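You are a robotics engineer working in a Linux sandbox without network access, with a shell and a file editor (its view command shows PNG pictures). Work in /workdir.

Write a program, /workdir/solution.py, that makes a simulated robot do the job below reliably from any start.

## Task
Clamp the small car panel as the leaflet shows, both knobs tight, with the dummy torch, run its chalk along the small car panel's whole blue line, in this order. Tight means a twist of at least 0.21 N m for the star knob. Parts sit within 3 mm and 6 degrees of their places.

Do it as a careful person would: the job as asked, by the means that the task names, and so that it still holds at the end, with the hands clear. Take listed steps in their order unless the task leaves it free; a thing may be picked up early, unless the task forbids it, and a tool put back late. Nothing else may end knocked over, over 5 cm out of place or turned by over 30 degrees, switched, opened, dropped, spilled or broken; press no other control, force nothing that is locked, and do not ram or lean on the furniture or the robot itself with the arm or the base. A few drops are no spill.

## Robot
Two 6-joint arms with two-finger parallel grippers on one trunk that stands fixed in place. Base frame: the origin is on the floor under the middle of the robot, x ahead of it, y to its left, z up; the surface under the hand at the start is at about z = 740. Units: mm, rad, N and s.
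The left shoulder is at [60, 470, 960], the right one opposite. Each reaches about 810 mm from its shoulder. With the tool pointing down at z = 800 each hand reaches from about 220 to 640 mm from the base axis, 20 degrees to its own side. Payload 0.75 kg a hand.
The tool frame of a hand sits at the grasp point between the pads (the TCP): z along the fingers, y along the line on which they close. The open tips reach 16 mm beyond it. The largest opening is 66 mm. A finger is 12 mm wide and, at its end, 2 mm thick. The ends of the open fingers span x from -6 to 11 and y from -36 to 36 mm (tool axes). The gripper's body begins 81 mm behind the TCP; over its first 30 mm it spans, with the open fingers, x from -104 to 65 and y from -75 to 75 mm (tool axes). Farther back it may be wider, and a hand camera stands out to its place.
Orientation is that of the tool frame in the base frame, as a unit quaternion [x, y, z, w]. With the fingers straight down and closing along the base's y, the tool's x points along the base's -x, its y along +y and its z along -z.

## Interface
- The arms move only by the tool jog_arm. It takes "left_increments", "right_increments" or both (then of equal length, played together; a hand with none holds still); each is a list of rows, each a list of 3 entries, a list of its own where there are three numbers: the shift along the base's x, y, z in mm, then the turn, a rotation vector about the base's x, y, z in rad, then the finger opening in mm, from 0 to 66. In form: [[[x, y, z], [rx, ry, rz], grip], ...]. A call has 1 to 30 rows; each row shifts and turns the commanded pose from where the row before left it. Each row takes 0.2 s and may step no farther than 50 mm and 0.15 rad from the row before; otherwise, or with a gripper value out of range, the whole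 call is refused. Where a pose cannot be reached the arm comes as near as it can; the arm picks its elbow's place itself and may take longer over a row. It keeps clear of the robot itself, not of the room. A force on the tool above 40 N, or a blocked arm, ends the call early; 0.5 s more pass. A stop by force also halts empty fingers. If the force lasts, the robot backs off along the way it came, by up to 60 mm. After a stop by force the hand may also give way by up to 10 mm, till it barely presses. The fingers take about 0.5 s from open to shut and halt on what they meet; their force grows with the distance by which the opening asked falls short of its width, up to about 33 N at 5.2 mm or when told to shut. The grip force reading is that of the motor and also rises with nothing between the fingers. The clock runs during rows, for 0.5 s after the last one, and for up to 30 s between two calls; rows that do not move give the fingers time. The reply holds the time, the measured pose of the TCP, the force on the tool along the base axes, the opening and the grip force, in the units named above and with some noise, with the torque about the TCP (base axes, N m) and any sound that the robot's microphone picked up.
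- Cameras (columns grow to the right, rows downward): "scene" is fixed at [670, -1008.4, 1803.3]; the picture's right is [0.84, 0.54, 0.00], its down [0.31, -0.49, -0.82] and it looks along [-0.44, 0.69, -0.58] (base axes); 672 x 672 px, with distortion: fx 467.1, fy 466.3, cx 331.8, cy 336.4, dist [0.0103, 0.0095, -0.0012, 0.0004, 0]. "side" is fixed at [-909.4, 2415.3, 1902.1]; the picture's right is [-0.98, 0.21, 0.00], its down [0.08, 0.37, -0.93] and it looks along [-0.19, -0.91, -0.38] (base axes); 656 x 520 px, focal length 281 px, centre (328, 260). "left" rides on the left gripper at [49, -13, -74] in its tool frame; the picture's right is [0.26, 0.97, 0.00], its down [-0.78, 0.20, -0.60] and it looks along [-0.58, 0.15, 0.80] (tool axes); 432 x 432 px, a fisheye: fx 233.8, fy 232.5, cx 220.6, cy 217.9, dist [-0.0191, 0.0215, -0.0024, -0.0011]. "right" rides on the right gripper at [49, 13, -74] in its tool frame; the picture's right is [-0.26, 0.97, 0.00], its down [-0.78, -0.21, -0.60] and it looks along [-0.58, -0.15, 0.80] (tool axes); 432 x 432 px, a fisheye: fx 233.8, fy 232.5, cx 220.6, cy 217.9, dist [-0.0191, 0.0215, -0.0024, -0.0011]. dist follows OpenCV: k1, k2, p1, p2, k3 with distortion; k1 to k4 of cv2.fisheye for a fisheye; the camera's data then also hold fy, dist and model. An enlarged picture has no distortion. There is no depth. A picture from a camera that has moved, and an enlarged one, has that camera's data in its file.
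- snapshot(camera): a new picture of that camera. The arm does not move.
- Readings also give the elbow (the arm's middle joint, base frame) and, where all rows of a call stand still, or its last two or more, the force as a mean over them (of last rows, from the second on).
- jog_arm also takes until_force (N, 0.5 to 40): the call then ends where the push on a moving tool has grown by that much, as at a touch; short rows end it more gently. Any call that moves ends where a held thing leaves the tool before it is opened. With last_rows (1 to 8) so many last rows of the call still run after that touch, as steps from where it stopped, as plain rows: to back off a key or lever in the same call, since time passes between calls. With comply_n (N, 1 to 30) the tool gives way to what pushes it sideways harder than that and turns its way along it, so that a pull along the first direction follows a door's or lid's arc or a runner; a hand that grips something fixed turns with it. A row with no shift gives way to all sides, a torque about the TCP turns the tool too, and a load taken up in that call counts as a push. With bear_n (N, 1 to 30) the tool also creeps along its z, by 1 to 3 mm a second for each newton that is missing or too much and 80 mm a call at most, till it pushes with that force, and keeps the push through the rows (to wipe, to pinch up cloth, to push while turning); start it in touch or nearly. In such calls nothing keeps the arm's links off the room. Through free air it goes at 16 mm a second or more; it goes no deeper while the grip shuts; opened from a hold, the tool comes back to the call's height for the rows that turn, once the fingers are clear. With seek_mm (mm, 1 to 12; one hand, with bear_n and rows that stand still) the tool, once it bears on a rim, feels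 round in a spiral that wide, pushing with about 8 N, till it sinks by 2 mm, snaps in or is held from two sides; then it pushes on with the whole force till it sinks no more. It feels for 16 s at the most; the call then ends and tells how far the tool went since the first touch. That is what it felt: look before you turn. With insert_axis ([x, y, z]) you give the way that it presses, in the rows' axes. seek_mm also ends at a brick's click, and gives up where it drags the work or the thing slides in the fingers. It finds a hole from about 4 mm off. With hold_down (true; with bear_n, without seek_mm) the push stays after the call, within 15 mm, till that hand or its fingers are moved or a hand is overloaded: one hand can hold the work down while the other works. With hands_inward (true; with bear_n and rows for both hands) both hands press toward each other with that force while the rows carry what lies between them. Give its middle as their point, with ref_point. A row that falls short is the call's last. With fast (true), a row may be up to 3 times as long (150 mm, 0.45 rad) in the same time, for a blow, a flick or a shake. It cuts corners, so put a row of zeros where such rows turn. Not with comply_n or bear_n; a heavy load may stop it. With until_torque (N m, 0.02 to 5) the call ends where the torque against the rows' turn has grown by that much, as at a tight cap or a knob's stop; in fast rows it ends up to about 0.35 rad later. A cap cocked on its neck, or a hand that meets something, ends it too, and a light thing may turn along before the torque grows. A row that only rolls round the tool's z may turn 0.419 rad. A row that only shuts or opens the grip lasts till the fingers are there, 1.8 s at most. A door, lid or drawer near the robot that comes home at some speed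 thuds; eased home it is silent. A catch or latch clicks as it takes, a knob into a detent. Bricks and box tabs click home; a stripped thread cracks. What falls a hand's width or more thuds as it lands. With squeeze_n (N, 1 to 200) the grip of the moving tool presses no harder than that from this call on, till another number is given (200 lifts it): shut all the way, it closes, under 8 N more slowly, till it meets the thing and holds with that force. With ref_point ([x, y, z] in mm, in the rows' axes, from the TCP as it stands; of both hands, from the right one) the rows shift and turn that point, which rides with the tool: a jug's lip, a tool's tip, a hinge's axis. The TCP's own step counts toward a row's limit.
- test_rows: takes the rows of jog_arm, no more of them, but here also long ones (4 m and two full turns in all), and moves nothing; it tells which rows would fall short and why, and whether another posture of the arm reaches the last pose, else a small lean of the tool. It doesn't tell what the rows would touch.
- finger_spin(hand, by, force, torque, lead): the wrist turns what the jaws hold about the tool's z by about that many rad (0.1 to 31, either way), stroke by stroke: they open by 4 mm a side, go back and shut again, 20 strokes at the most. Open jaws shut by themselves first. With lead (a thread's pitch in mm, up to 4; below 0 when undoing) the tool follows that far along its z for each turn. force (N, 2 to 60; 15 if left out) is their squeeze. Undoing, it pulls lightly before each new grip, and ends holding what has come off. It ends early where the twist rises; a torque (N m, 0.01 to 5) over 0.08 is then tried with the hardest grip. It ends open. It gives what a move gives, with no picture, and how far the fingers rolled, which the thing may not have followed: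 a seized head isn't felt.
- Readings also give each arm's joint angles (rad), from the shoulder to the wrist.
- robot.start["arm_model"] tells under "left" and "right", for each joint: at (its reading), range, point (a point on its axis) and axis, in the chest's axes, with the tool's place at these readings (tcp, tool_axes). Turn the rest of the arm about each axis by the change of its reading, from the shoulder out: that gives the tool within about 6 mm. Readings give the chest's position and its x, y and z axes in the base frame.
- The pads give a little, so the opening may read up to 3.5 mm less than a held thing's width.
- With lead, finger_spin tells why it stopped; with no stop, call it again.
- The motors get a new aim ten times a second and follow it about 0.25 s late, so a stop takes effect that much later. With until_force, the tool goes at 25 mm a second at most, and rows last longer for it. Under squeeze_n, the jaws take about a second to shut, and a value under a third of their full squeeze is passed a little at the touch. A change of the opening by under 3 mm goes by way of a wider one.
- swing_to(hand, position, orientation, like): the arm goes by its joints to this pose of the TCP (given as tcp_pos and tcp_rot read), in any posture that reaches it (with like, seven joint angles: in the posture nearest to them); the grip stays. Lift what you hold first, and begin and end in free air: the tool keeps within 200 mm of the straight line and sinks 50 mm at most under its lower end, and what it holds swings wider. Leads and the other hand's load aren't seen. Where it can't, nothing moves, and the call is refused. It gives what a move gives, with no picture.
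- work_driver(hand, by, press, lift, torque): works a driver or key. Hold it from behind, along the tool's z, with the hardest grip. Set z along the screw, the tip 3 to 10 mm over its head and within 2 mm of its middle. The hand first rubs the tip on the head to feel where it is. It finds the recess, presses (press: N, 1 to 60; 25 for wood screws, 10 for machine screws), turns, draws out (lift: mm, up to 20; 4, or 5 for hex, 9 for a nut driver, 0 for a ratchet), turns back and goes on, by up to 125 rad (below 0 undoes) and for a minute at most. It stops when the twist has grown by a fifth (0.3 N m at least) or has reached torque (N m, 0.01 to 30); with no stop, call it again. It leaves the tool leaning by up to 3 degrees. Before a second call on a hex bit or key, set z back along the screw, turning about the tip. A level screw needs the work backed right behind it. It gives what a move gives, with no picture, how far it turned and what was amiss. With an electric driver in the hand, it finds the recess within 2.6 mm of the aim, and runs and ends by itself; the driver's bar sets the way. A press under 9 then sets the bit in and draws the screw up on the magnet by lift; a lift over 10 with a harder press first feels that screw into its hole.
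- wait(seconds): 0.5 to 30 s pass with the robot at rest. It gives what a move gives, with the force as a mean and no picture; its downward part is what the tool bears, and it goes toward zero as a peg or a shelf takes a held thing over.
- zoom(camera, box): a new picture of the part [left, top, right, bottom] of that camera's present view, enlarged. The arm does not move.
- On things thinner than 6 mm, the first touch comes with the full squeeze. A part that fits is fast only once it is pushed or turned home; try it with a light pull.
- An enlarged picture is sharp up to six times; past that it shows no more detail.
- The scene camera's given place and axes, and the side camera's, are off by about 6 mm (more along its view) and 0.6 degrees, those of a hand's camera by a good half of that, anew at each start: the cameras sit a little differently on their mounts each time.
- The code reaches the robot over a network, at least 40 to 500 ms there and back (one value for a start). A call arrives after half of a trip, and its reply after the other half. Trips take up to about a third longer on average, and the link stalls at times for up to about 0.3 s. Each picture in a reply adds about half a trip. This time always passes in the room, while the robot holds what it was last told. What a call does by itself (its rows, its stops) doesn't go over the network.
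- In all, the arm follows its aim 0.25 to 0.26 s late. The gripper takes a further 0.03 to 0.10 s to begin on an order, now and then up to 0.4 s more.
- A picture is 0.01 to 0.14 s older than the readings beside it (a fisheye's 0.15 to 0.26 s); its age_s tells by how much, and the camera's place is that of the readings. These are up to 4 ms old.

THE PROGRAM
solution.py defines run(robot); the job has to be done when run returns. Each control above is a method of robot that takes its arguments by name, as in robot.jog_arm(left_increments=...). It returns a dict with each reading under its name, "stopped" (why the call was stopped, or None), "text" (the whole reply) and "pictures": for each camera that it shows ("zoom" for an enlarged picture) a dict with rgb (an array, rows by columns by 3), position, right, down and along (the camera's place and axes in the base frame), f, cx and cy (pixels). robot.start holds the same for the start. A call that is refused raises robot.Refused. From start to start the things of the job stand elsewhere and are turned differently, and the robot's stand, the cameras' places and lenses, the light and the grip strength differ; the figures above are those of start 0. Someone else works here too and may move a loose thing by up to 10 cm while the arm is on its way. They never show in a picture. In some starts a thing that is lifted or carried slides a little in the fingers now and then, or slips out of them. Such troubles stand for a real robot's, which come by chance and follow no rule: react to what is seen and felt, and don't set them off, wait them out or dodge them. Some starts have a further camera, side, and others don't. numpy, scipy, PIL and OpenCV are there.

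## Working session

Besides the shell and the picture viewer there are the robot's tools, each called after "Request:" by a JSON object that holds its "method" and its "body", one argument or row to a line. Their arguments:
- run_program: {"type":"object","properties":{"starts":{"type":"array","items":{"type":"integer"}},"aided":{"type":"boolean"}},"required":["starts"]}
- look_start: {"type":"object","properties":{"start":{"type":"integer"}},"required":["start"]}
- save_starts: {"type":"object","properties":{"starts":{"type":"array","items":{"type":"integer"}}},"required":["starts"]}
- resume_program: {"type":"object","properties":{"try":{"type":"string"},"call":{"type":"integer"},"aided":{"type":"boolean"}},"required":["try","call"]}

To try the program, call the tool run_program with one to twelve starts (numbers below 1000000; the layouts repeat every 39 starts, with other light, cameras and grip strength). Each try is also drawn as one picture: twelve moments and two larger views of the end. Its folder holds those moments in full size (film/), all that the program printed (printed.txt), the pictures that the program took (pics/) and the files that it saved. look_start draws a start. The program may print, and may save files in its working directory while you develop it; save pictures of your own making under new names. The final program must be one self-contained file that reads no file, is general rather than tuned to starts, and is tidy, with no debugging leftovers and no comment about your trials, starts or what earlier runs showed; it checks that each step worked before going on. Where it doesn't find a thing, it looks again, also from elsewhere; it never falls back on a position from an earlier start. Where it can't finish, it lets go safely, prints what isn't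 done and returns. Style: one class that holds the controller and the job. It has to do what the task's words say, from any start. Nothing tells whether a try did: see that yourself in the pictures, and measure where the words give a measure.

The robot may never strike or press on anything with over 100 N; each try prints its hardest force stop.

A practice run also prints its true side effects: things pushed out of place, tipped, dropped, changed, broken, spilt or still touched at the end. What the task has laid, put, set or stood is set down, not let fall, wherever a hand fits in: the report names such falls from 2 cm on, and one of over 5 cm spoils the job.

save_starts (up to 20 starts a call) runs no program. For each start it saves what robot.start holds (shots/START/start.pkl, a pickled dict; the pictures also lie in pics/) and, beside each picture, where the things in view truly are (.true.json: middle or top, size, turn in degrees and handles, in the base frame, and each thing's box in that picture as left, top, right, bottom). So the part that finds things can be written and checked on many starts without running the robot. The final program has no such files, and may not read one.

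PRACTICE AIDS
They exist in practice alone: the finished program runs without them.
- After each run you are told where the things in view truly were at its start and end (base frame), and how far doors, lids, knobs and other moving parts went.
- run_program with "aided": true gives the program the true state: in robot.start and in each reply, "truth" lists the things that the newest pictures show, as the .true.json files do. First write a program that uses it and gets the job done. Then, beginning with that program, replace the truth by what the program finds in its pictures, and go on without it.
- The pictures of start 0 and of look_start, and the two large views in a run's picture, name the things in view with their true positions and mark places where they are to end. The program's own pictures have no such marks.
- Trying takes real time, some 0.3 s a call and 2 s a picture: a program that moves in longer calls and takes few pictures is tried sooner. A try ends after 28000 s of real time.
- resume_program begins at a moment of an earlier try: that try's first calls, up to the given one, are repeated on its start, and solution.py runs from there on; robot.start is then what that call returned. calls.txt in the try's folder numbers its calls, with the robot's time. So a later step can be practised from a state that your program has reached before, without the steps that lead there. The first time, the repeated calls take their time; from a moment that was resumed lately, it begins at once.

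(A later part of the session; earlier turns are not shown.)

```bash
cd /workdir && python3 tools/lint.py dev/job.py | cut -c1-200; cat src/92_knob.py src/93_chalk.py
```

```text
unused globals ['run', 'unproject']
unused methods ['__init__']
unknown self {'mark'} set never read ['why', 'cands']
shift shadows {'x', 'y'}
inverse shadows {'x', 'y'}
hand_balls shadows {'x', 'y'}
circle shadows {'x', 'y'}
level shadows {'outline'}
edge shadows {'piece'}
rim shadows {'outline'}
ring shadows {'x', 'y'}
cone shadows {'x', 'y'}
prism shadows {'x', 'y', 'outline', 'piece'}
shape shadows {'kind'}
jig_shape shadows {'x', 'y'}
pin shadows {'x'}
blue_line shadows {'x'}
dome shadows {'x', 'y'}
strap_shape shadows {'outline'}
knob_shape shadows {'outline'}
table shadows {'kind'}
is_tight shadows {'twist'}
grips shadows {'kind'}
spins shadows {'kind'}
lobes shadows {'kind'}
attitudes shadows {'kind'}
stance_of shadows {'kind'}
gape shadows {'kind'}
project shadows {'x', 'y'}
hidden shadows {'rate'}
outline shadows {'x', 'y'}
patch shadows {'x', 'y'}
picture shadows {'box'}
new_thing shadows {'kind'}
spot shadows {'level', 'x', 'y'}
proposals unused {'number'}
proposals shadows {'kind'}
search shadows {'kind'}
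known shadows {'kind'}
missing shadows {'kind'}
free_seats shadows {'kind', 'x'}
take_stock shadows {'kind'}
foresee shadows {'kind'}
assign shadows {'kind'}
free_places shadows {'x', 'y'}
sweep shadows {'x', 'y'}
follow_clue shadows {'kind'}
recover shadows {'kind'}
check_hold shadows {'kind'}
measure shadows {'kind'}
lay_out shadows {'kind'}
mount shadows {'kind'}
show unused {'data'}
work shadows {'kind'}
lines 2099 long [115, 355, 703, 745, 758, 812, 879, 985, 987, 1041, 1108, 1120, 1122, 1126, 1163, 1176, 1223, 1349, 1363, 1457, 1482, 1500, 1617, 1650, 1676, 1684, 1923]
    # ------------------------------------------------------------ the knobs

    def plan_stroke(self, knob):
        """The arm and the holds, 15 degrees apart and clockwise, that turn a knob farthest with least effort."""
        poses = np.array([shift(*knob.pose[:2, 3], self.jig[Z, 3] + z) for z in (SEATS['knob'].place[Z], COLLAR_TOP)])
        options = []
        for arm, tilt in ((arm, tilt) for arm in self.arms for tilt in np.arange(-0.6, 0.95, 0.1)):
            holds = turn(Z, -around(24)) @ shift(z=KNOB_GRIP) @ turn(Y, np.pi - tilt) @ inv(PINCH)
            costs = self.effort(arm, knob, poses, holds, 10).max(0)
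            for first, count in zip(*grid(range(24), (2, 4, 8, 12, 16))):
                arc = np.arange(first, first + count + 1) % 24
                options.append((costs[arc].max() + 24 / count, arm, holds[arc]))
        cost, arm, holds = min(options, key=lambda option: option[0])
        if np.isinf(cost):
            raise RuntimeError('no hand can turn a knob')
        self.trace('stroke plan', arm.name, round(cost, 1), 15 * (len(holds) - 1), 'tilt', round(np.degrees(-np.arcsin(holds[0][2, 0]))))  #DBG
        return arm, holds

    def stroke(self, arm, centre, holds, free=None):
        """Grip a knob, turn it through the holds and let go.

        Given the twists of a free turn, go in half steps, stop when it is tight, and give the twists beyond those.
        """
        arc = motor_joints(arm, shift(*centre) @ holds)
        self.follow(arm, arc[:1], 25)
        self.set_grip(arm, 0)
        def st(tag):  #DBG
            self.trace(tag, apply(self.tool(arm), PINCH[:3, 3]) - centre - [0, 0, KNOB_GRIP], round(np.degrees(heading(self.tool(arm) @ inv(holds[0])))), self.reading(arm, 'ft_force'), self.reading(arm, 'ft_torque').tolist(), self.reading(arm, 'width'), [(t['yaw'], t['centre'][2]) for t in self.robot.truth if 'knob' in t['name']])  #DBG
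        st('  shut')  #DBG
        if abs(self.reading(arm, 'width') - HOLDS['knob'].width) > 5:
            self.set_grip(arm, KNOB_GAPE)
            self.rise(arm, 40)
            raise LookupError('the fingers missed the knob')
        twists = []
        if free is None:
            self.follow(arm, arc[1:])
        else:
            for joints, usual in zip((arc[:-1, None] + np.diff(arc, axis=0)[:, None] * [[0.5], [1]]).reshape(-1, 6), free):
                self.follow(arm, [joints])
                twists.append(self.reading(arm, 'ft_torque')[Z] - usual)
                if is_tight(twists):
                    break
            self.trace('  twists', np.round(twists, 2).tolist())  #DBG
        st('  turned')  #DBG
        self.set_grip(arm, KNOB_GAPE)
        if not is_tight(twists):
            self.follow(arm, arc[-2::-1], 40)
        return twists

    def screw_down(self, knob):
        """Feel the first stroke for how a knob runs free, and the last ones for how it takes hold."""
        arm, holds = self.plan_stroke(knob)
        arm.grip = KNOB_GAPE
        self.travel(arm, shift(*knob.pose[:3, 3] + [0, 0, 22]) @ holds[0])
        self.confirm(arm, knob)
        self.hover(arm, shift(*knob.pose[:3, 3] + [0, 0, 16]) @ holds[0], PINCH[:3, 3], 2)
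        free, thread = None, knob.seat[Z, 3] - COLLAR_TOP
        while thread > -4 * PITCH:
            knob.seat[Z, 3] = COLLAR_TOP + max(thread, 0)
            knob.pose[Z, 3] = self.pose_of(knob)[Z, 3]
            centre = knob.pose[:3, 3]
            thread -= PITCH * (len(holds) - 1) / 24
            if free is None:
                twists = free = self.stroke(arm, centre, holds, np.zeros(2 * len(holds)))
            else:
                twists = self.stroke(arm, centre, holds, free if thread < PITCH / 2 else None)
            if is_tight(twists):
                self.trace('tight:', arm.name, round(max(twists), 2), 'thread', round(thread, 1))  #DBG
                knob.tight = True
                return self.rise(arm, 40)
        raise RuntimeError('a knob would not come tight')

    def tighten(self):
        self.mount('knob')
        for knob in sorted(self.known('knob'), key=lambda knob: knob.pose[Y, 3], reverse=self.arms[1].parked):
            if not knob.tight:
                self.screw_down(knob)

    # ------------------------------------------------------------ the torch

    def plan_chalk(self, torch, top):
        """Choose the arm, its hold on the torch, and the hand's tilts along the line."""
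        heights, angles = grid([105, 120], np.arange(0.25, 1, 0.1))
        holds = shift(z=heights) @ turn(Y, np.pi - angles) @ inv(PINCH)
        slants, turns = np.arange(-0.2, 0.8, 0.025), spins('torch')
        line, normals = blue_line(7, top)
        options = []
        for arm in self.arms:
            poses = np.array([facing(arm, point, 0) @ turn(Y, np.pi - slants) for point in line])
            steepness = poses[..., :3, Z] @ normals[..., None]
            leads = self.effort(arm, torch, poses, holds, 10) + np.where(steepness > 0.17, 3 - 3 * steepness, np.inf)
            takes = self.effort(arm, torch, settled(torch) @ turns, holds, 75)
            costs = takes.min(0) + leads.min(1).mean(0) + heights / 15 + 2 * np.abs(angles - 0.55)
            best = costs.argmin()
            hold = turns[takes[:, best].argmin()] @ holds[best]
            options.append(Bag(cost=costs[best], thing=torch, arm=arm, take=hold, hold=hold,
                               tilts=angles[best] + slants[leads[..., best].argmin(1)]))
        plan = min(options, key=lambda option: option.cost)
        self.trace('== plan chalk', plan.arm.name, round(plan.cost - 7, 1), 'hold', round(np.degrees(-np.arcsin(plan.hold[2, 0]))), 'hand', np.degrees(plan.tilts).round())  #DBG
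        return plan

    @staticmethod
    def chalk(arm):
        """The centre of the chalk's round end, in the tool frame."""
        return apply(arm.in_hand, [0, 0, CHALK_RADIUS])

    def pointing(self, arm, point, tilt):
        """The tool pose that has the chalk at a point."""
        return within_reach(arm, facing(arm, point, tilt) @ shift(*-self.chalk(arm)), REACH + 3)

    def draw(self, arm, path, press):
        """Lead the chalk along a path of (point, normal, tilt), aiming so many mm under the surface."""
        above = [motor_joints(arm, self.pointing(arm, point + [0, 0, 16], tilt)) for point, _, tilt in path]
        self.follow(arm, above[len(path) // 2::-2])
        point, normal, tilt = path[0]
        self.hover(arm, self.pointing(arm, point + [0, 0, 8], tilt), self.chalk(arm), 1.2)
        last = above[0]
        for point, normal, tilt in [(point + [0, 0, 4], 0 * normal, tilt), path[0], *path, path[-1]]:
            joints = motor_joints(arm, self.pointing(arm, point, tilt))
            arm.sense = np.clip(arm.sense + (joints - last) / 0.003, -1, 1)
            joints = motor_joints(arm, self.pointing(arm, point + arm.bias - press * normal, tilt))
            self.send(arm, [forward(arm, joints + lead(joints, arm.sense, self.load(arm)))])
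            self.check_hold(arm, [self.picture(arm)])
            last = motor_joints(arm, self.pointing(arm, point, tilt))
            miss = point - apply(self.tool(arm), self.chalk(arm))
            arm.bias = np.clip(arm.bias + 0.4 * (miss - normal * max(miss @ normal, -2)), -9, 9)
            self.trace('  draw', miss - normal * (miss @ normal), round(-miss @ normal, 1), 'bias', arm.bias, 'sense', arm.sense[:3], self.reading(arm, 'ft_force'))  #DBG
        self.follow(arm, above[:len(path) // 2:-2], rests=2)

    def blue_left(self, top):
        """How many of fifty points along the line are not seen to be chalked, from either side."""
        line, normals = blue_line(50, top)
        chalked = np.zeros(len(line), bool)
        for arm in sorted(self.arms, key=lambda arm: arm.parked):
            if chalked.all():
                break
            picture = self.close_up(self.look_at(arm, top[:3, 3], 190, 0.2, roll=2.0 * arm.side), top[:3, 3], 85)
            sight = fit([picture], LINE, top, spread([3, 3, 1], 0.01), (4, 3, 2, 1))
            points = apply(sight.pose @ inv(top), line)
            pixels = project(picture, points)[None]
            yellow = sample(coloured(picture, 'yellow') * open_view(picture), pixels)[0] > 0.5
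            chalked |= yellow & (((picture.pose[:3, 3] - points) * normals).sum(1) > 0)
            self.show('line', [picture], LINE, sight, [])  #DBG
            self.trace('chalked', round(sight.score, 2), ''.join('#' if one else '.' for one in chalked))  #DBG
        return (~chalked).sum()

    def use_torch(self, top, press):
        """Take the torch from its holder, run its chalk along the line and put it back."""
        self.recover('torch')
        if not self.known('holder'):
            raise RuntimeError("the torch's holder is nowhere to be seen")
        torch, holder = self.known('torch') + self.known('holder')
        if torch.stance:
            plan = self.fetch(torch, holder.pose @ spins('torch'))
            self.insert(plan.arm, upright(plan.goal))
        plan = self.plan_chalk(torch, top)
        arm = plan.arm
        self.pick(plan)
        holder.pose[:2, 3] = torch.pose[:2, 3]
        self.travel(arm, self.pointing(arm, apply(top, [0, 0, 22]), plan.tilts[3]))
        line, normals = blue_line(41, self.sight_guide(arm, LINE, top))
        path = list(zip(line + CHALK_RADIUS * normals, normals, np.interp(np.linspace(0, 6, 41), range(7), plan.tilts)))
        self.draw(arm, path[::1 if norm(line[0] - arm.shoulder) > norm(line[-1] - arm.shoulder) else -1], press)
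        self.insert(arm, holder.pose @ turn(Z, heading(torch.pose)))

    def chalk_line(self):
        """Chalk the blue line till no blue is left."""
        top = self.jig @ shift(*SEATS['panel'].place) @ shift(z=DOME_TOP)
        for press in (2.5, 4, 6):
            self.use_torch(top, press)
            if not self.blue_left(top):
                return
        raise RuntimeError('the blue line is not chalked from end to end')
```

```bash
cd /workdir && cat > release.sh <<'EOF'
cd /workdir; sh build.sh; grep -v '#DBG' dev/job.py > dev/release.py; python3 -m py_compile dev/release.py && wc -l dev/release.py
EOF
sh release.sh; awk 'length>120{print FNR": "$0}' dev/release.py; cat src/3_vision.py src/4_maps.py src/6_calib.py
```

```text
2053 dev/release.py
115:     bend = np.arccos(np.clip((x * x + y * y + z * z - UPPER_ARM ** 2 - FOREARM ** 2) / (2 * UPPER_ARM * FOREARM), -1, 1))
355:               collar=collar_shape(), knob=knob_shape(), torch=torch_shape(), holder=shape(cone(0, 0, 0, HOLDER, 20, 20)))
703:     mask = framed(picture, np.dstack(np.meshgrid(range(columns), range(rows)))) > silhouette(picture, *picture.screens[0])
745:                            pale=(np.abs(yellow - 0.15) < 0.5) & (cv2.morphologyEx(light, cv2.MORPH_TOPHAT, np.ones((61, 61))) > 0.25),
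758:     """How much more of some colours lies within a shape's silhouette than just round it, leaving out known solids there."""
812:         mount[:3, :3] = Rotation.from_matrix(np.column_stack([camera[k] for k in ('right', 'down', 'along')])).as_matrix()
879:             trouble = reply['stopped'] or next((line for line in reply['text'].splitlines() if 'out of reach' in line), None)
982:             self.jig = shift(*jig[:2, 3], self.table) @ shift(*values[16:19] * [50, 50, 2]) @ turn(Z, heading(jig) + values[19])
984:             misses = np.array([one.weights @ untwist(inv(self.jig) @ view @ one.seen) for one, view in zip(sights, views)])
1035:         level = fit([picture], form, guess, looseness(thing, [3, 3, 1.5], 0.5), np.geomspace(max(step, 1.5), 0.35, 5), screens)
1101:             yaws = around(1 if way.period <= np.pi else 2 if way.size[0] != way.size[1] else int(SHAPES[kind].radius / 3))
1113:         twins = [self.new_thing(kind, thing.pose @ RAIL_TWIN) for thing in found if kind == 'rail' and thing.merit > 0.4]
1115:         found = sorted((thing for thing in found if self.apart(thing, self.known(kind))), key=lambda thing: -thing.merit)
1119:             found += [self.examine(pictures, other, 3) for thing in found[:4] for other in self.tumbled(pictures, thing)]
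1154:         wood, blue, shade = (overlay(pictures, [coloured(picture, name) for picture in pictures], self.table + z)[..., 0]
1167:         """How high the bench may be built up at each cell: the trays' rims and sockets, and clutter as steep as it is wide."""
1214:         """For tool poses, the least gap between the arm and each known solid, the beam, and what rises above a floor."""
1340:         body = level(apply(thing.pose, SHAPES[thing.kind].edges[::4, 0])[:, :2], self.ground[cell_of(self.middle(thing))])
1354:             corners = [within_reach(arm, pose, max(min(norm(wrist(arm, pose)), REACH + 3) - inward, 260)) for pose in corners]
1447:             self.follow(arm, [motor_joints(arm, within_reach(arm, shift(z=z) @ aim)) for z in (max(-way[Z] - 8, 3), 3)], 15)
1469:         """The command that moves a point of the hand sideways by the wrist, which has no friction, and down by the arm."""
1486:             commands = [self.steer(arm, point, np.r_[np.clip(0.85 * miss[:2], -2, 2) * (rest > guided), -min(step, rest)])]
1598:         """Press the shut fingers on a thing and draw it clear, if a hand can. Raises LookupError to have it found anew."""
1629:         sights = [fit(pictures, SHAPES[kind], tool @ arm.taken, inv(firmness), np.geomspace(2.5, 0.2, 6), screens, start)
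1653:             best = max(best, (shown * ray[Z] / norm(ray) / (150 + radius + 2 * height), tool), key=lambda option: option[0])
1661:         jig = max((fit(pictures, SHAPES['jig'], self.jig, doubt, np.geomspace(blur, 0.6, 6), screens) for blur in (8, 3)),
1886:             for joints, usual in zip((arc[:-1, None] + np.diff(arc, axis=0)[:, None] * [[0.5], [1]]).reshape(-1, 6), free):
# ---------------------------------------------------------------- pictures

def project(picture, points):
    """The pixels of points given in the base frame."""
    x, y, z = np.moveaxis(apply(inv(picture.pose), points), -1, 0)
    if picture.fisheye is None:
        scale = 1 / np.maximum(z, 1e-3)
    else:
        radius = np.hypot(x, y) + 1e-9
        angle = np.arctan2(radius, z)
        scale = angle * np.polyval(picture.fisheye, angle ** 2) / radius
    return np.stack([x * scale, y * scale], -1) * picture.focal + picture.centre


def unproject(picture, pixels, z):
    """The points at a height that these pixels show."""
    flat = (np.asarray(pixels, float) - picture.centre) / picture.focal
    if picture.fisheye is not None:
        angle = radius = norm(flat, axis=-1, keepdims=True) + 1e-9
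        for _ in range(5):
            angle = radius / np.polyval(picture.fisheye, angle ** 2)
        flat = flat * np.tan(angle) / radius
    rays = flat @ picture.pose[:3, :2].T + picture.pose[:3, 2]
    return picture.pose[:3, 3] + rays * (z - picture.pose[2, 3]) / np.minimum(rays[..., 2:], -1e-3)


def framed(picture, pixels):
    inside = ((pixels > 4) & (pixels < np.array(picture.image.shape[1::-1]) - 5)).all(-1)
    if picture.fisheye is not None:
        inside &= norm((pixels - picture.centre) / picture.focal, axis=-1) < 0.99
    return inside


def sample(image, pixels, method=cv2.INTER_LINEAR):
    return cv2.remap(image, pixels.astype(np.float32), None, method, borderMode=cv2.BORDER_REPLICATE)


def hidden(eye, points, form, pose, margin):
    """Which points a shape hides from the eye."""
    eye, points = apply(inv(pose), eye), apply(inv(pose), points)
    result = np.zeros(len(points), bool)
    for planes in form.solids:
        rate = (points - eye) @ planes[:, :3].T
        cut = (margin - planes[:, :3] @ eye - planes[:, 3]) / np.where(np.abs(rate) < 1e-9, 1e-9, rate)
        result |= np.where(rate < 0, cut, 0).max(1, initial=0) < np.where(rate >= 0, cut, 1).min(1, initial=1)
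    return result


def outline(form, eye):
    """A shape's edges, with the flanks and shoulders of its cones as they look from the eye."""
    pieces = [form.edges]
    for x, y, z0, z1, r0, r1 in form.cones:
        ratio = (r0 + (r1 - r0) * (eye[2] - z0) / (z1 - z0)) / (np.hypot(eye[0] - x, eye[1] - y) + 1e-9)
        frame = shift(x, y) @ turn(Z, np.arctan2(eye[1] - y, eye[0] - x))
        flank = np.linspace([r0, 0, z0], [r1, 0, z1], int(z1 - z0) + 2)
        lines = [apply(frame @ turn(Z, side * np.arccos(ratio)), flank) for side in (-1, 1) if abs(ratio) < 1]
        if r0 > r1:
            lines.append(apply(frame @ turn(Z, np.linspace(0.5, 1.5, 17) * np.pi), flank[0]))
        pieces += [np.stack([line[:-1], line[1:]], 1) for line in lines]
    return np.concatenate(pieces)


def visible(picture, form, pose, screens=()):
    """The bits of a shape's edges that a picture should show; screens are (shape, pose) pairs that may hide them."""
    eye = picture.pose[:3, 3]
    pieces = outline(form, apply(inv(pose), eye))
    points = apply(pose, pieces.mean(1))
    keep = np.flatnonzero(framed(picture, project(picture, points)))
    keep = keep[~hidden(eye, points[keep], form, pose, -0.1)]
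    for screen in [*picture.screens, *screens]:
        keep = keep[~hidden(eye, points[keep], *screen, 0.7)]
    ends = project(picture, apply(pose, pieces[keep]))
    along = ends[:, 1] - ends[:, 0]
    length = norm(along, axis=1) + 1e-9
    weight, cells = np.minimum(length / 3, 1), np.unique(ends.mean(1) // 3 @ [1, 1e4], return_inverse=True)[1]
    return Bag(pieces=pieces[keep], points=pieces[keep].mean(1), pixels=ends.mean(1),
               weight=weight / np.maximum(np.bincount(cells, weight)[cells] / 1.5, 1),  # crowded edges show as one
               normals=along[:, ::-1] * [-1, 1] / length[:, None])


def edge_peaks(picture, bits, reach):
    """Where the picture has edges along each bit's normal, and how plain they are (0 to 1)."""
    steps = np.arange(-reach - 2, reach + 3)
    lines = bits.pixels[:, None] + steps[:, None] * bits.normals[:, None]
    along = bits.normals[:, None, ::-1] * [1, -1]
    values = sum(sample(picture.image, lines + side * along, cv2.INTER_CUBIC) for side in (-1, 0, 1)) / 3
    slope = norm(values[:, 2:] - values[:, :-2], axis=2) / 2
    before, here, after = slope[:, :-2], slope[:, 1:-1], slope[:, 2:]
    peak = (here >= before) & (here > after) & (here > 2)
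    places = steps[2:-2] + peak * 0.5 * (before - after) / np.minimum(before - 2 * here + after, -1e-6)
    return places, peak * here ** 2 / (here ** 2 + 36)


def drift(picture, bits, pose):
    """How far each bit has moved along its normal at a pose, and the slope of that for the pose's six freedoms."""
    probes = bits.points + np.vstack([np.zeros(3), 0.01 * np.eye(3)])[:, None]
    moved = ((project(picture, apply(pose, probes)) - bits.pixels) * bits.normals).sum(-1)
    slope = 100 * (moved[1:] - moved[0]).T
    return moved[0], np.c_[slope, np.cross(bits.points, slope)]


def fit(pictures, form, guess, doubt, blurs, screens=(), start=None):
    """Move a shape till its edges lie on those in the pictures, forgiving first wide and then narrow misses (mm).

    Gives the pose, its covariance, the share of the edges that were found and how many that is.
    """
    pose = guess if start is None else start
    prior = inv(doubt)
    for blur in blurs:
        views = []
        for picture in pictures:
            bits = visible(picture, form, pose, screens)
            if len(bits.points):
                distance = np.median(norm(apply(pose, bits.points) - picture.pose[:3, 3], axis=1))
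                width = np.clip(blur * picture.focal[0] / distance, 1, 16)
                views.append((picture, bits, width, *edge_peaks(picture, bits, int(2.5 * width + 1))))
        for _ in range(3):
            stiffness, pull = prior.copy(), -prior @ untwist(inv(guess) @ pose)
            found = sought = 1e-9
            for picture, bits, width, places, plainness in views:
                moved, slope = drift(picture, bits, pose)
                misses = places - moved[:, None]
                merits = plainness * np.exp(-0.5 * (misses / width) ** 2)
                best = np.arange(len(merits)), merits.argmax(1)
                weight = bits.weight * merits[best]
                stiffness += slope.T @ (slope * weight[:, None]) / (0.7 * width) ** 2
                pull += slope.T @ (weight * misses[best]) / (0.7 * width) ** 2
                found += weight.sum()
                sought += bits.weight.sum()
            pose = pose @ twist(np.linalg.solve(stiffness, pull))
    return Bag(pose=pose, doubt=inv(stiffness), score=found / (sought + 2), found=found)


def grain(picture):
    """For each pixel, the direction of its edge (as a doubled angle), scaled by how plain the edge is."""
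    if picture.grain is None:
        smooth = cv2.GaussianBlur(picture.image, (0, 0), 0.8)
        gx, gy = cv2.Sobel(smooth, -1, 1, 0) / 8, cv2.Sobel(smooth, -1, 0, 1) / 8
        xx, xy, yy = (gx * gx).sum(2), (gx * gy).sum(2), (gy * gy).sum(2)
        picture.grain = np.dstack([xx - yy, 2 * xy]) / (xx + yy + 25)[..., None]
    return picture.grain


def rate(picture, form, pose, moves, screens=()):
    """How well a shape matches a picture after each of many small moves in its own frame."""
    bits = visible(picture, form, pose, screens)
    if len(bits.points) < 8:
        return np.zeros(len(moves))
    some = slice(None, None, len(bits.points) // 120 + 1)
    first, second = (project(picture, apply(pose @ moves, bits.pieces[some, end])) for end in (0, 1))
    dx, dy = np.moveaxis(second - first, -1, 0)
    seen = sample(grain(picture), (first + second) / 2)
    match = (seen[..., 0] * (dy * dy - dx * dx) - seen[..., 1] * 2 * dx * dy) / (dx * dx + dy * dy + 1e-9)
    return match @ bits.weight[some] / (bits.weight[some].sum() + 1)


def distance_to(form, pose, points):
    """How far points lie outside a shape, at least."""
    points = apply(inv(pose), points)
    result = norm(points - form.middle, axis=-1) - form.radius
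    near = result < 70
    result[near] = np.min([(points[near] @ planes[:, :3].T + planes[:, 3]).max(1) for planes in form.solids], 0)
    return result


# ---------------------------------------------------------------- the bench from above

CELL = 2.0
TERRACES = np.r_[0:30:5, 40:260:20]
MAP_X, MAP_Y = np.meshgrid(np.arange(180, 900, CELL), np.arange(-700, 720, CELL))


def cell_of(points):
    """The map's (row, column) indices of points."""
    index = np.round((np.asarray(points)[..., :2] - [MAP_X[0, 0], MAP_Y[0, 0]]) / CELL).astype(int)
    return np.clip(index[..., 1], 0, MAP_X.shape[0] - 1), np.clip(index[..., 0], 0, MAP_X.shape[1] - 1)


def depth(mask):
    """How far each cell lies within a mask."""
    return CELL * np.minimum(cv2.distanceTransform(np.uint8(mask), cv2.DIST_L2, 5), 999)


def grown(mask, margin):
    return depth(mask == 0) <= margin if margin >= 0 else depth(mask) > -margin


def hull_of(mask):
    """The convex hull of a mask, without its specks and hairs."""
    mask = cv2.morphologyEx(np.uint8(mask), cv2.MORPH_OPEN, np.ones((3, 3)))
    _, labels, stats, _ = cv2.connectedComponentsWithStats(mask)
    points = cv2.findNonZero(mask * (stats[labels, cv2.CC_STAT_AREA] > 800))
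    return cv2.fillConvexPoly(0 * mask, cv2.convexHull(points), 1) > 0


def open_view(picture):
    """1 for the pixels that the fingers leave free."""
    rows, columns = picture.image.shape[:2]
    mask = framed(picture, np.dstack(np.meshgrid(range(columns), range(rows)))) > silhouette(picture, *picture.screens[0])
    return cv2.erode(np.float32(mask), np.ones((5, 5)))


def from_above(picture, layers, z):
    """Layers of a picture laid out on the map at a height, and how well the picture shows each cell."""
    points = np.dstack([MAP_X, MAP_Y, np.full(MAP_X.shape, z)])
    pixels = project(picture, points)
    rays = picture.pose[:3, 3] - points
    return sample(layers, pixels), sample(open_view(picture), pixels) * (rays[..., 2] / norm(rays, axis=2)) ** 4


def overlay(pictures, layers, z):
    views = [from_above(picture, layer, z) for picture, layer in zip(pictures, layers)]
    total = sum(np.atleast_3d(values) * weight[..., None] for values, weight in views)
    return total / (sum(weight for _, weight in views)[..., None] + 0.01)


def tint(colours):
    """Log ratios of red to green and of green to blue, and log brightness."""
    red, green, blue = np.moveaxis(np.log(colours + 8), -1, 0)
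    return np.stack([red - green, green - blue, (red + green + blue) / 3], -1)


def coloured(picture, name):
    """1 for the pixels of a colour.

    Tints count from that of the jig's plate, in units of the wood's yellowness, and brightness from that of the wood.
    """
    if picture.hues is None:
        picture.hues = (tint(picture.image) - picture.arm.cast) / [picture.arm.warmth, picture.arm.warmth, 1]
    red, yellow, light = np.moveaxis(picture.hues, -1, 0)
    window = np.ones((int(picture.focal[0] / 8),) * 2)
    warmer = cv2.morphologyEx(cv2.blur(yellow, (3, 3)), cv2.MORPH_TOPHAT, window)
    return np.float32(dict(wood=(np.abs(yellow - 1.05) < 0.4) & (np.abs(red - 0.52 * yellow) < 0.22),
                           blue=(yellow < -0.4) & (red < -0.2),
                           ink=yellow - 1.3 * red < -0.8,
                           grey=(np.abs(yellow - 0.15) < 0.5) & (np.abs(red) < 0.35),
                           yellow=(yellow > 0.9) & (yellow - 1.9 * red > 0.55),
                           gold=(yellow + warmer > 2.1) & (red > 0.25 * yellow),
                           red=red - 0.52 * yellow > 1.3,
                           dark=light < -0.85,
                           pale=(np.abs(yellow - 0.15) < 0.5) & (cv2.morphologyEx(light, cv2.MORPH_TOPHAT, np.ones((61, 61))) > 0.25),
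                           shade=cv2.morphologyEx(light, cv2.MORPH_BLACKHAT, np.ones((15, 15))) > 0.12)[name])


def silhouette(picture, form, pose):
    mask = np.zeros(picture.image.shape[:2], np.uint8)
    for corners in form.hulls:
        pixels = np.clip(project(picture, apply(pose, corners)), -9999, 9999)
        cv2.fillConvexPoly(mask, cv2.convexHull(pixels.round().astype(np.int32)), 1)
    return mask


def contrast(picture, form, pose, names, known):
    """How much more of some colours lies within a shape's silhouette than just round it, leaving out known solids there."""
    inner = silhouette(picture, form, pose)
    pixels = picture.focal[0] / norm(pose[:3, 3] - picture.pose[:3, 3])
    distance = cv2.distanceTransform(1 - inner, cv2.DIST_L2, 3)
    outer = (distance > 1 + pixels) & (distance < 3 + 6 * pixels)
    for other in known:
        outer &= silhouette(picture, *other) == 0
    colour, free = np.max([coloured(picture, name) for name in names], 0), open_view(picture)
    within, without = ((colour * free * zone).sum() / ((free * zone).sum() + 1) for zone in (inner, outer))
    return within - without


def patch(width, length, yaw, size):
    """A map kernel that is 1 inside a turned rectangle."""
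    x, y = np.meshgrid(*[np.arange(-size, size + 1) * CELL] * 2)
    across, along = x * np.cos(yaw) + y * np.sin(yaw), y * np.cos(yaw) - x * np.sin(yaw)
    return np.float32((np.abs(across) <= width / 2) & (np.abs(along) <= length / 2))


def rectangles(mask, width, length, border, count, allowed=True):
    """The poses (at height 0) where a rectangle best fills a mask while a border round it stays out."""
    size = int((np.hypot(width, length) / 2 + 1.5 * border) / CELL)
    yaws = around(72)[:36] if width != length else [0.0]
    best, best_yaw = np.full(mask.shape, -1.0), np.zeros(mask.shape)
    for yaw in yaws:
        inner = patch(width, length, yaw, size)
        outer = patch(width + 2 * border, length + 2 * border, yaw, size) - inner
        score = cv2.filter2D(np.float32(mask), -1, inner / inner.sum() - outer / outer.sum())
        best_yaw[score > best] = yaw
        best = np.maximum(best, score)
    poses, best = [], best * allowed
    while len(poses) < count and best.max() > 0.06:
        cell = np.unravel_index(best.argmax(), best.shape)
        poses.append(shift(MAP_X[cell], MAP_Y[cell]) @ turn(Z, best_yaw[cell]))
        local = apply(inv(poses[-1]), np.dstack([MAP_X, MAP_Y, 0 * MAP_X]))
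        best[(np.abs(local[..., 0]) < width) & (np.abs(local[..., 1]) < max(0.7 * length, width))] = 0
    return poses


    # ------------------------------------------------------------ calibration

    @staticmethod
    def find_mount(arm, pictures):
        """Find where a camera sits on its hand from where the fingertips show."""
        nominal = arm.mount
        doubt = spread(3, 0.005, nominal)
        hand = np.eye(4)
        for blurs, trust in (((6, 4, 2.5, 1.5), 0.2), ((2, 1, 0.5, 0.2), 1)):
            stiffness, pull = inv(doubt), np.zeros(6)
            for picture in pictures:
                view = Bag(**{**vars(picture), 'pose': nominal, 'screens': []})
                result = fit([view], finger_shape(picture.opening), np.eye(4), doubt, blurs, start=hand)
                weight = trust * result.score ** 8
                stiffness += weight * (inv(result.doubt) - inv(doubt))
                pull += weight * inv(result.doubt) @ untwist(result.pose)
            hand = twist(np.linalg.solve(stiffness, pull))
        arm.mount = inv(hand) @ nominal

    def sight_jig(self, picture, jig):
        """Fit the jig in a picture, allowing for a wrist that stands and points elsewhere than is thought."""
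        tool = self.register(picture).pose @ inv(picture.arm.mount)
        doubt = spread(8, 0.04, inv(jig) @ tool @ shift(z=-HAND))
        sight = max((fit([picture], SHAPES['jig'], jig, doubt, np.geomspace(blur, 0.8, 8)) for blur in (16, 8, 3)),
                    key=lambda one: one.score)
        sight.picture, sight.seen = picture, inv(tool) @ sight.pose
        sight.weights = np.linalg.cholesky(inv(sight.doubt + spread(1.3, 0.004, inv(sight.seen)))).T
        return sight

    @staticmethod
    def jig_shown(picture, pose):
        """How much of the jig's edges a picture shows, in pixels."""
        return 3 * visible(picture, SHAPES['jig'], pose).weight.sum()

    def find_jig(self, pictures):
        """Look for a grey plate of the jig's size, and take it if the jig's edges are there."""
        grey = [np.float32(norm(tint(picture.image)[..., :2], axis=2) < 0.16) for picture in pictures]
        mask = overlay(pictures, grey, self.table + PLATE)[..., 0]
        sights = []
        for place in rectangles(mask, 300, 210, 30, 2):
            place = shift(z=self.table) @ place
            for picture in sorted(pictures, key=lambda picture: -self.jig_shown(picture, place))[:2]:
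                sights += [self.sight_jig(picture, place @ turn(Z, yaw)) for yaw in (0, np.pi)]
        self.trace('jig', [round(float(s.score), 2) for s in sights])  #DBG
        best = max(sights, key=lambda sight: sight.score, default=None)
        if best is not None and best.score > 0.55:
            self.jig = shift(*best.pose[:2, 3], self.table) @ turn(Z, heading(best.pose))

    def calibrate(self, pictures, yaws=(0,)):
        """Find the arms' flaws and the jig's pose that explain the pictures best; an odd sight counts for little."""
        pictures = [picture for picture in pictures if self.jig_shown(self.register(picture), self.jig) > 550]
        options = [(jig, [self.sight_jig(picture, jig) for picture in pictures]) for jig in self.jig @ turn(Z, yaws)]
        self.trace('calib', *[[round(float(s.score), 2) for s in o[1]] for o in options])  #DBG
        jig, sights = max(options, key=lambda option: sum(sight.score for sight in option[1]))
        sights = [sight for sight in sights if sight.score > 0.55]

        def misfit(values):
            for arm, flaws in zip(self.arms, values[:16].reshape(2, 8)):
                arm.flaws = flaws * FLAWS
            self.jig = shift(*jig[:2, 3], self.table) @ shift(*values[16:19] * [50, 50, 2]) @ turn(Z, heading(jig) + values[19])
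            views = np.array([true_tool(one.picture.arm, one.picture.read, one.picture.arm.flaws) for one in sights])
            misses = np.array([one.weights @ untwist(inv(self.jig) @ view @ one.seen) for one, view in zip(sights, views)])
            oddness = (misses ** 2).sum(1, keepdims=True) / 12
            return np.r_[values, np.ravel(misses * np.sqrt(np.log1p(oddness) / oddness))]

        if sum(sight.picture.arm is pictures[-1].arm for sight in sights) < 3:
            raise LookupError('the trim jig does not show plainly')
        misfit(least_squares(misfit, np.zeros(20)).x)
        self.trace('flaws', *[a.flaws * 1e3 for a in self.arms], self.jig[:3, 3])  #DBG

    def learn_colours(self, arm, pictures):
        plate, bench = [], []
        for picture in pictures:
            tints, free = tint(picture.image), open_view(picture) > 0
            plate.append(tints[free & (silhouette(picture, SHAPES['jig'], self.jig) > 0)])
            bench.append(tints[free])
        grey, bench = np.median(np.vstack(plate), 0), np.vstack(bench)
        wood = np.median(bench[bench[:, 1] - grey[1] > 0.14], 0)
        arm.cast, arm.warmth = np.r_[grey[:2], wood[2]], wood[1] - grey[1]

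    def trace(self, *words):  #DBG
        print(*words)  #DBG
```

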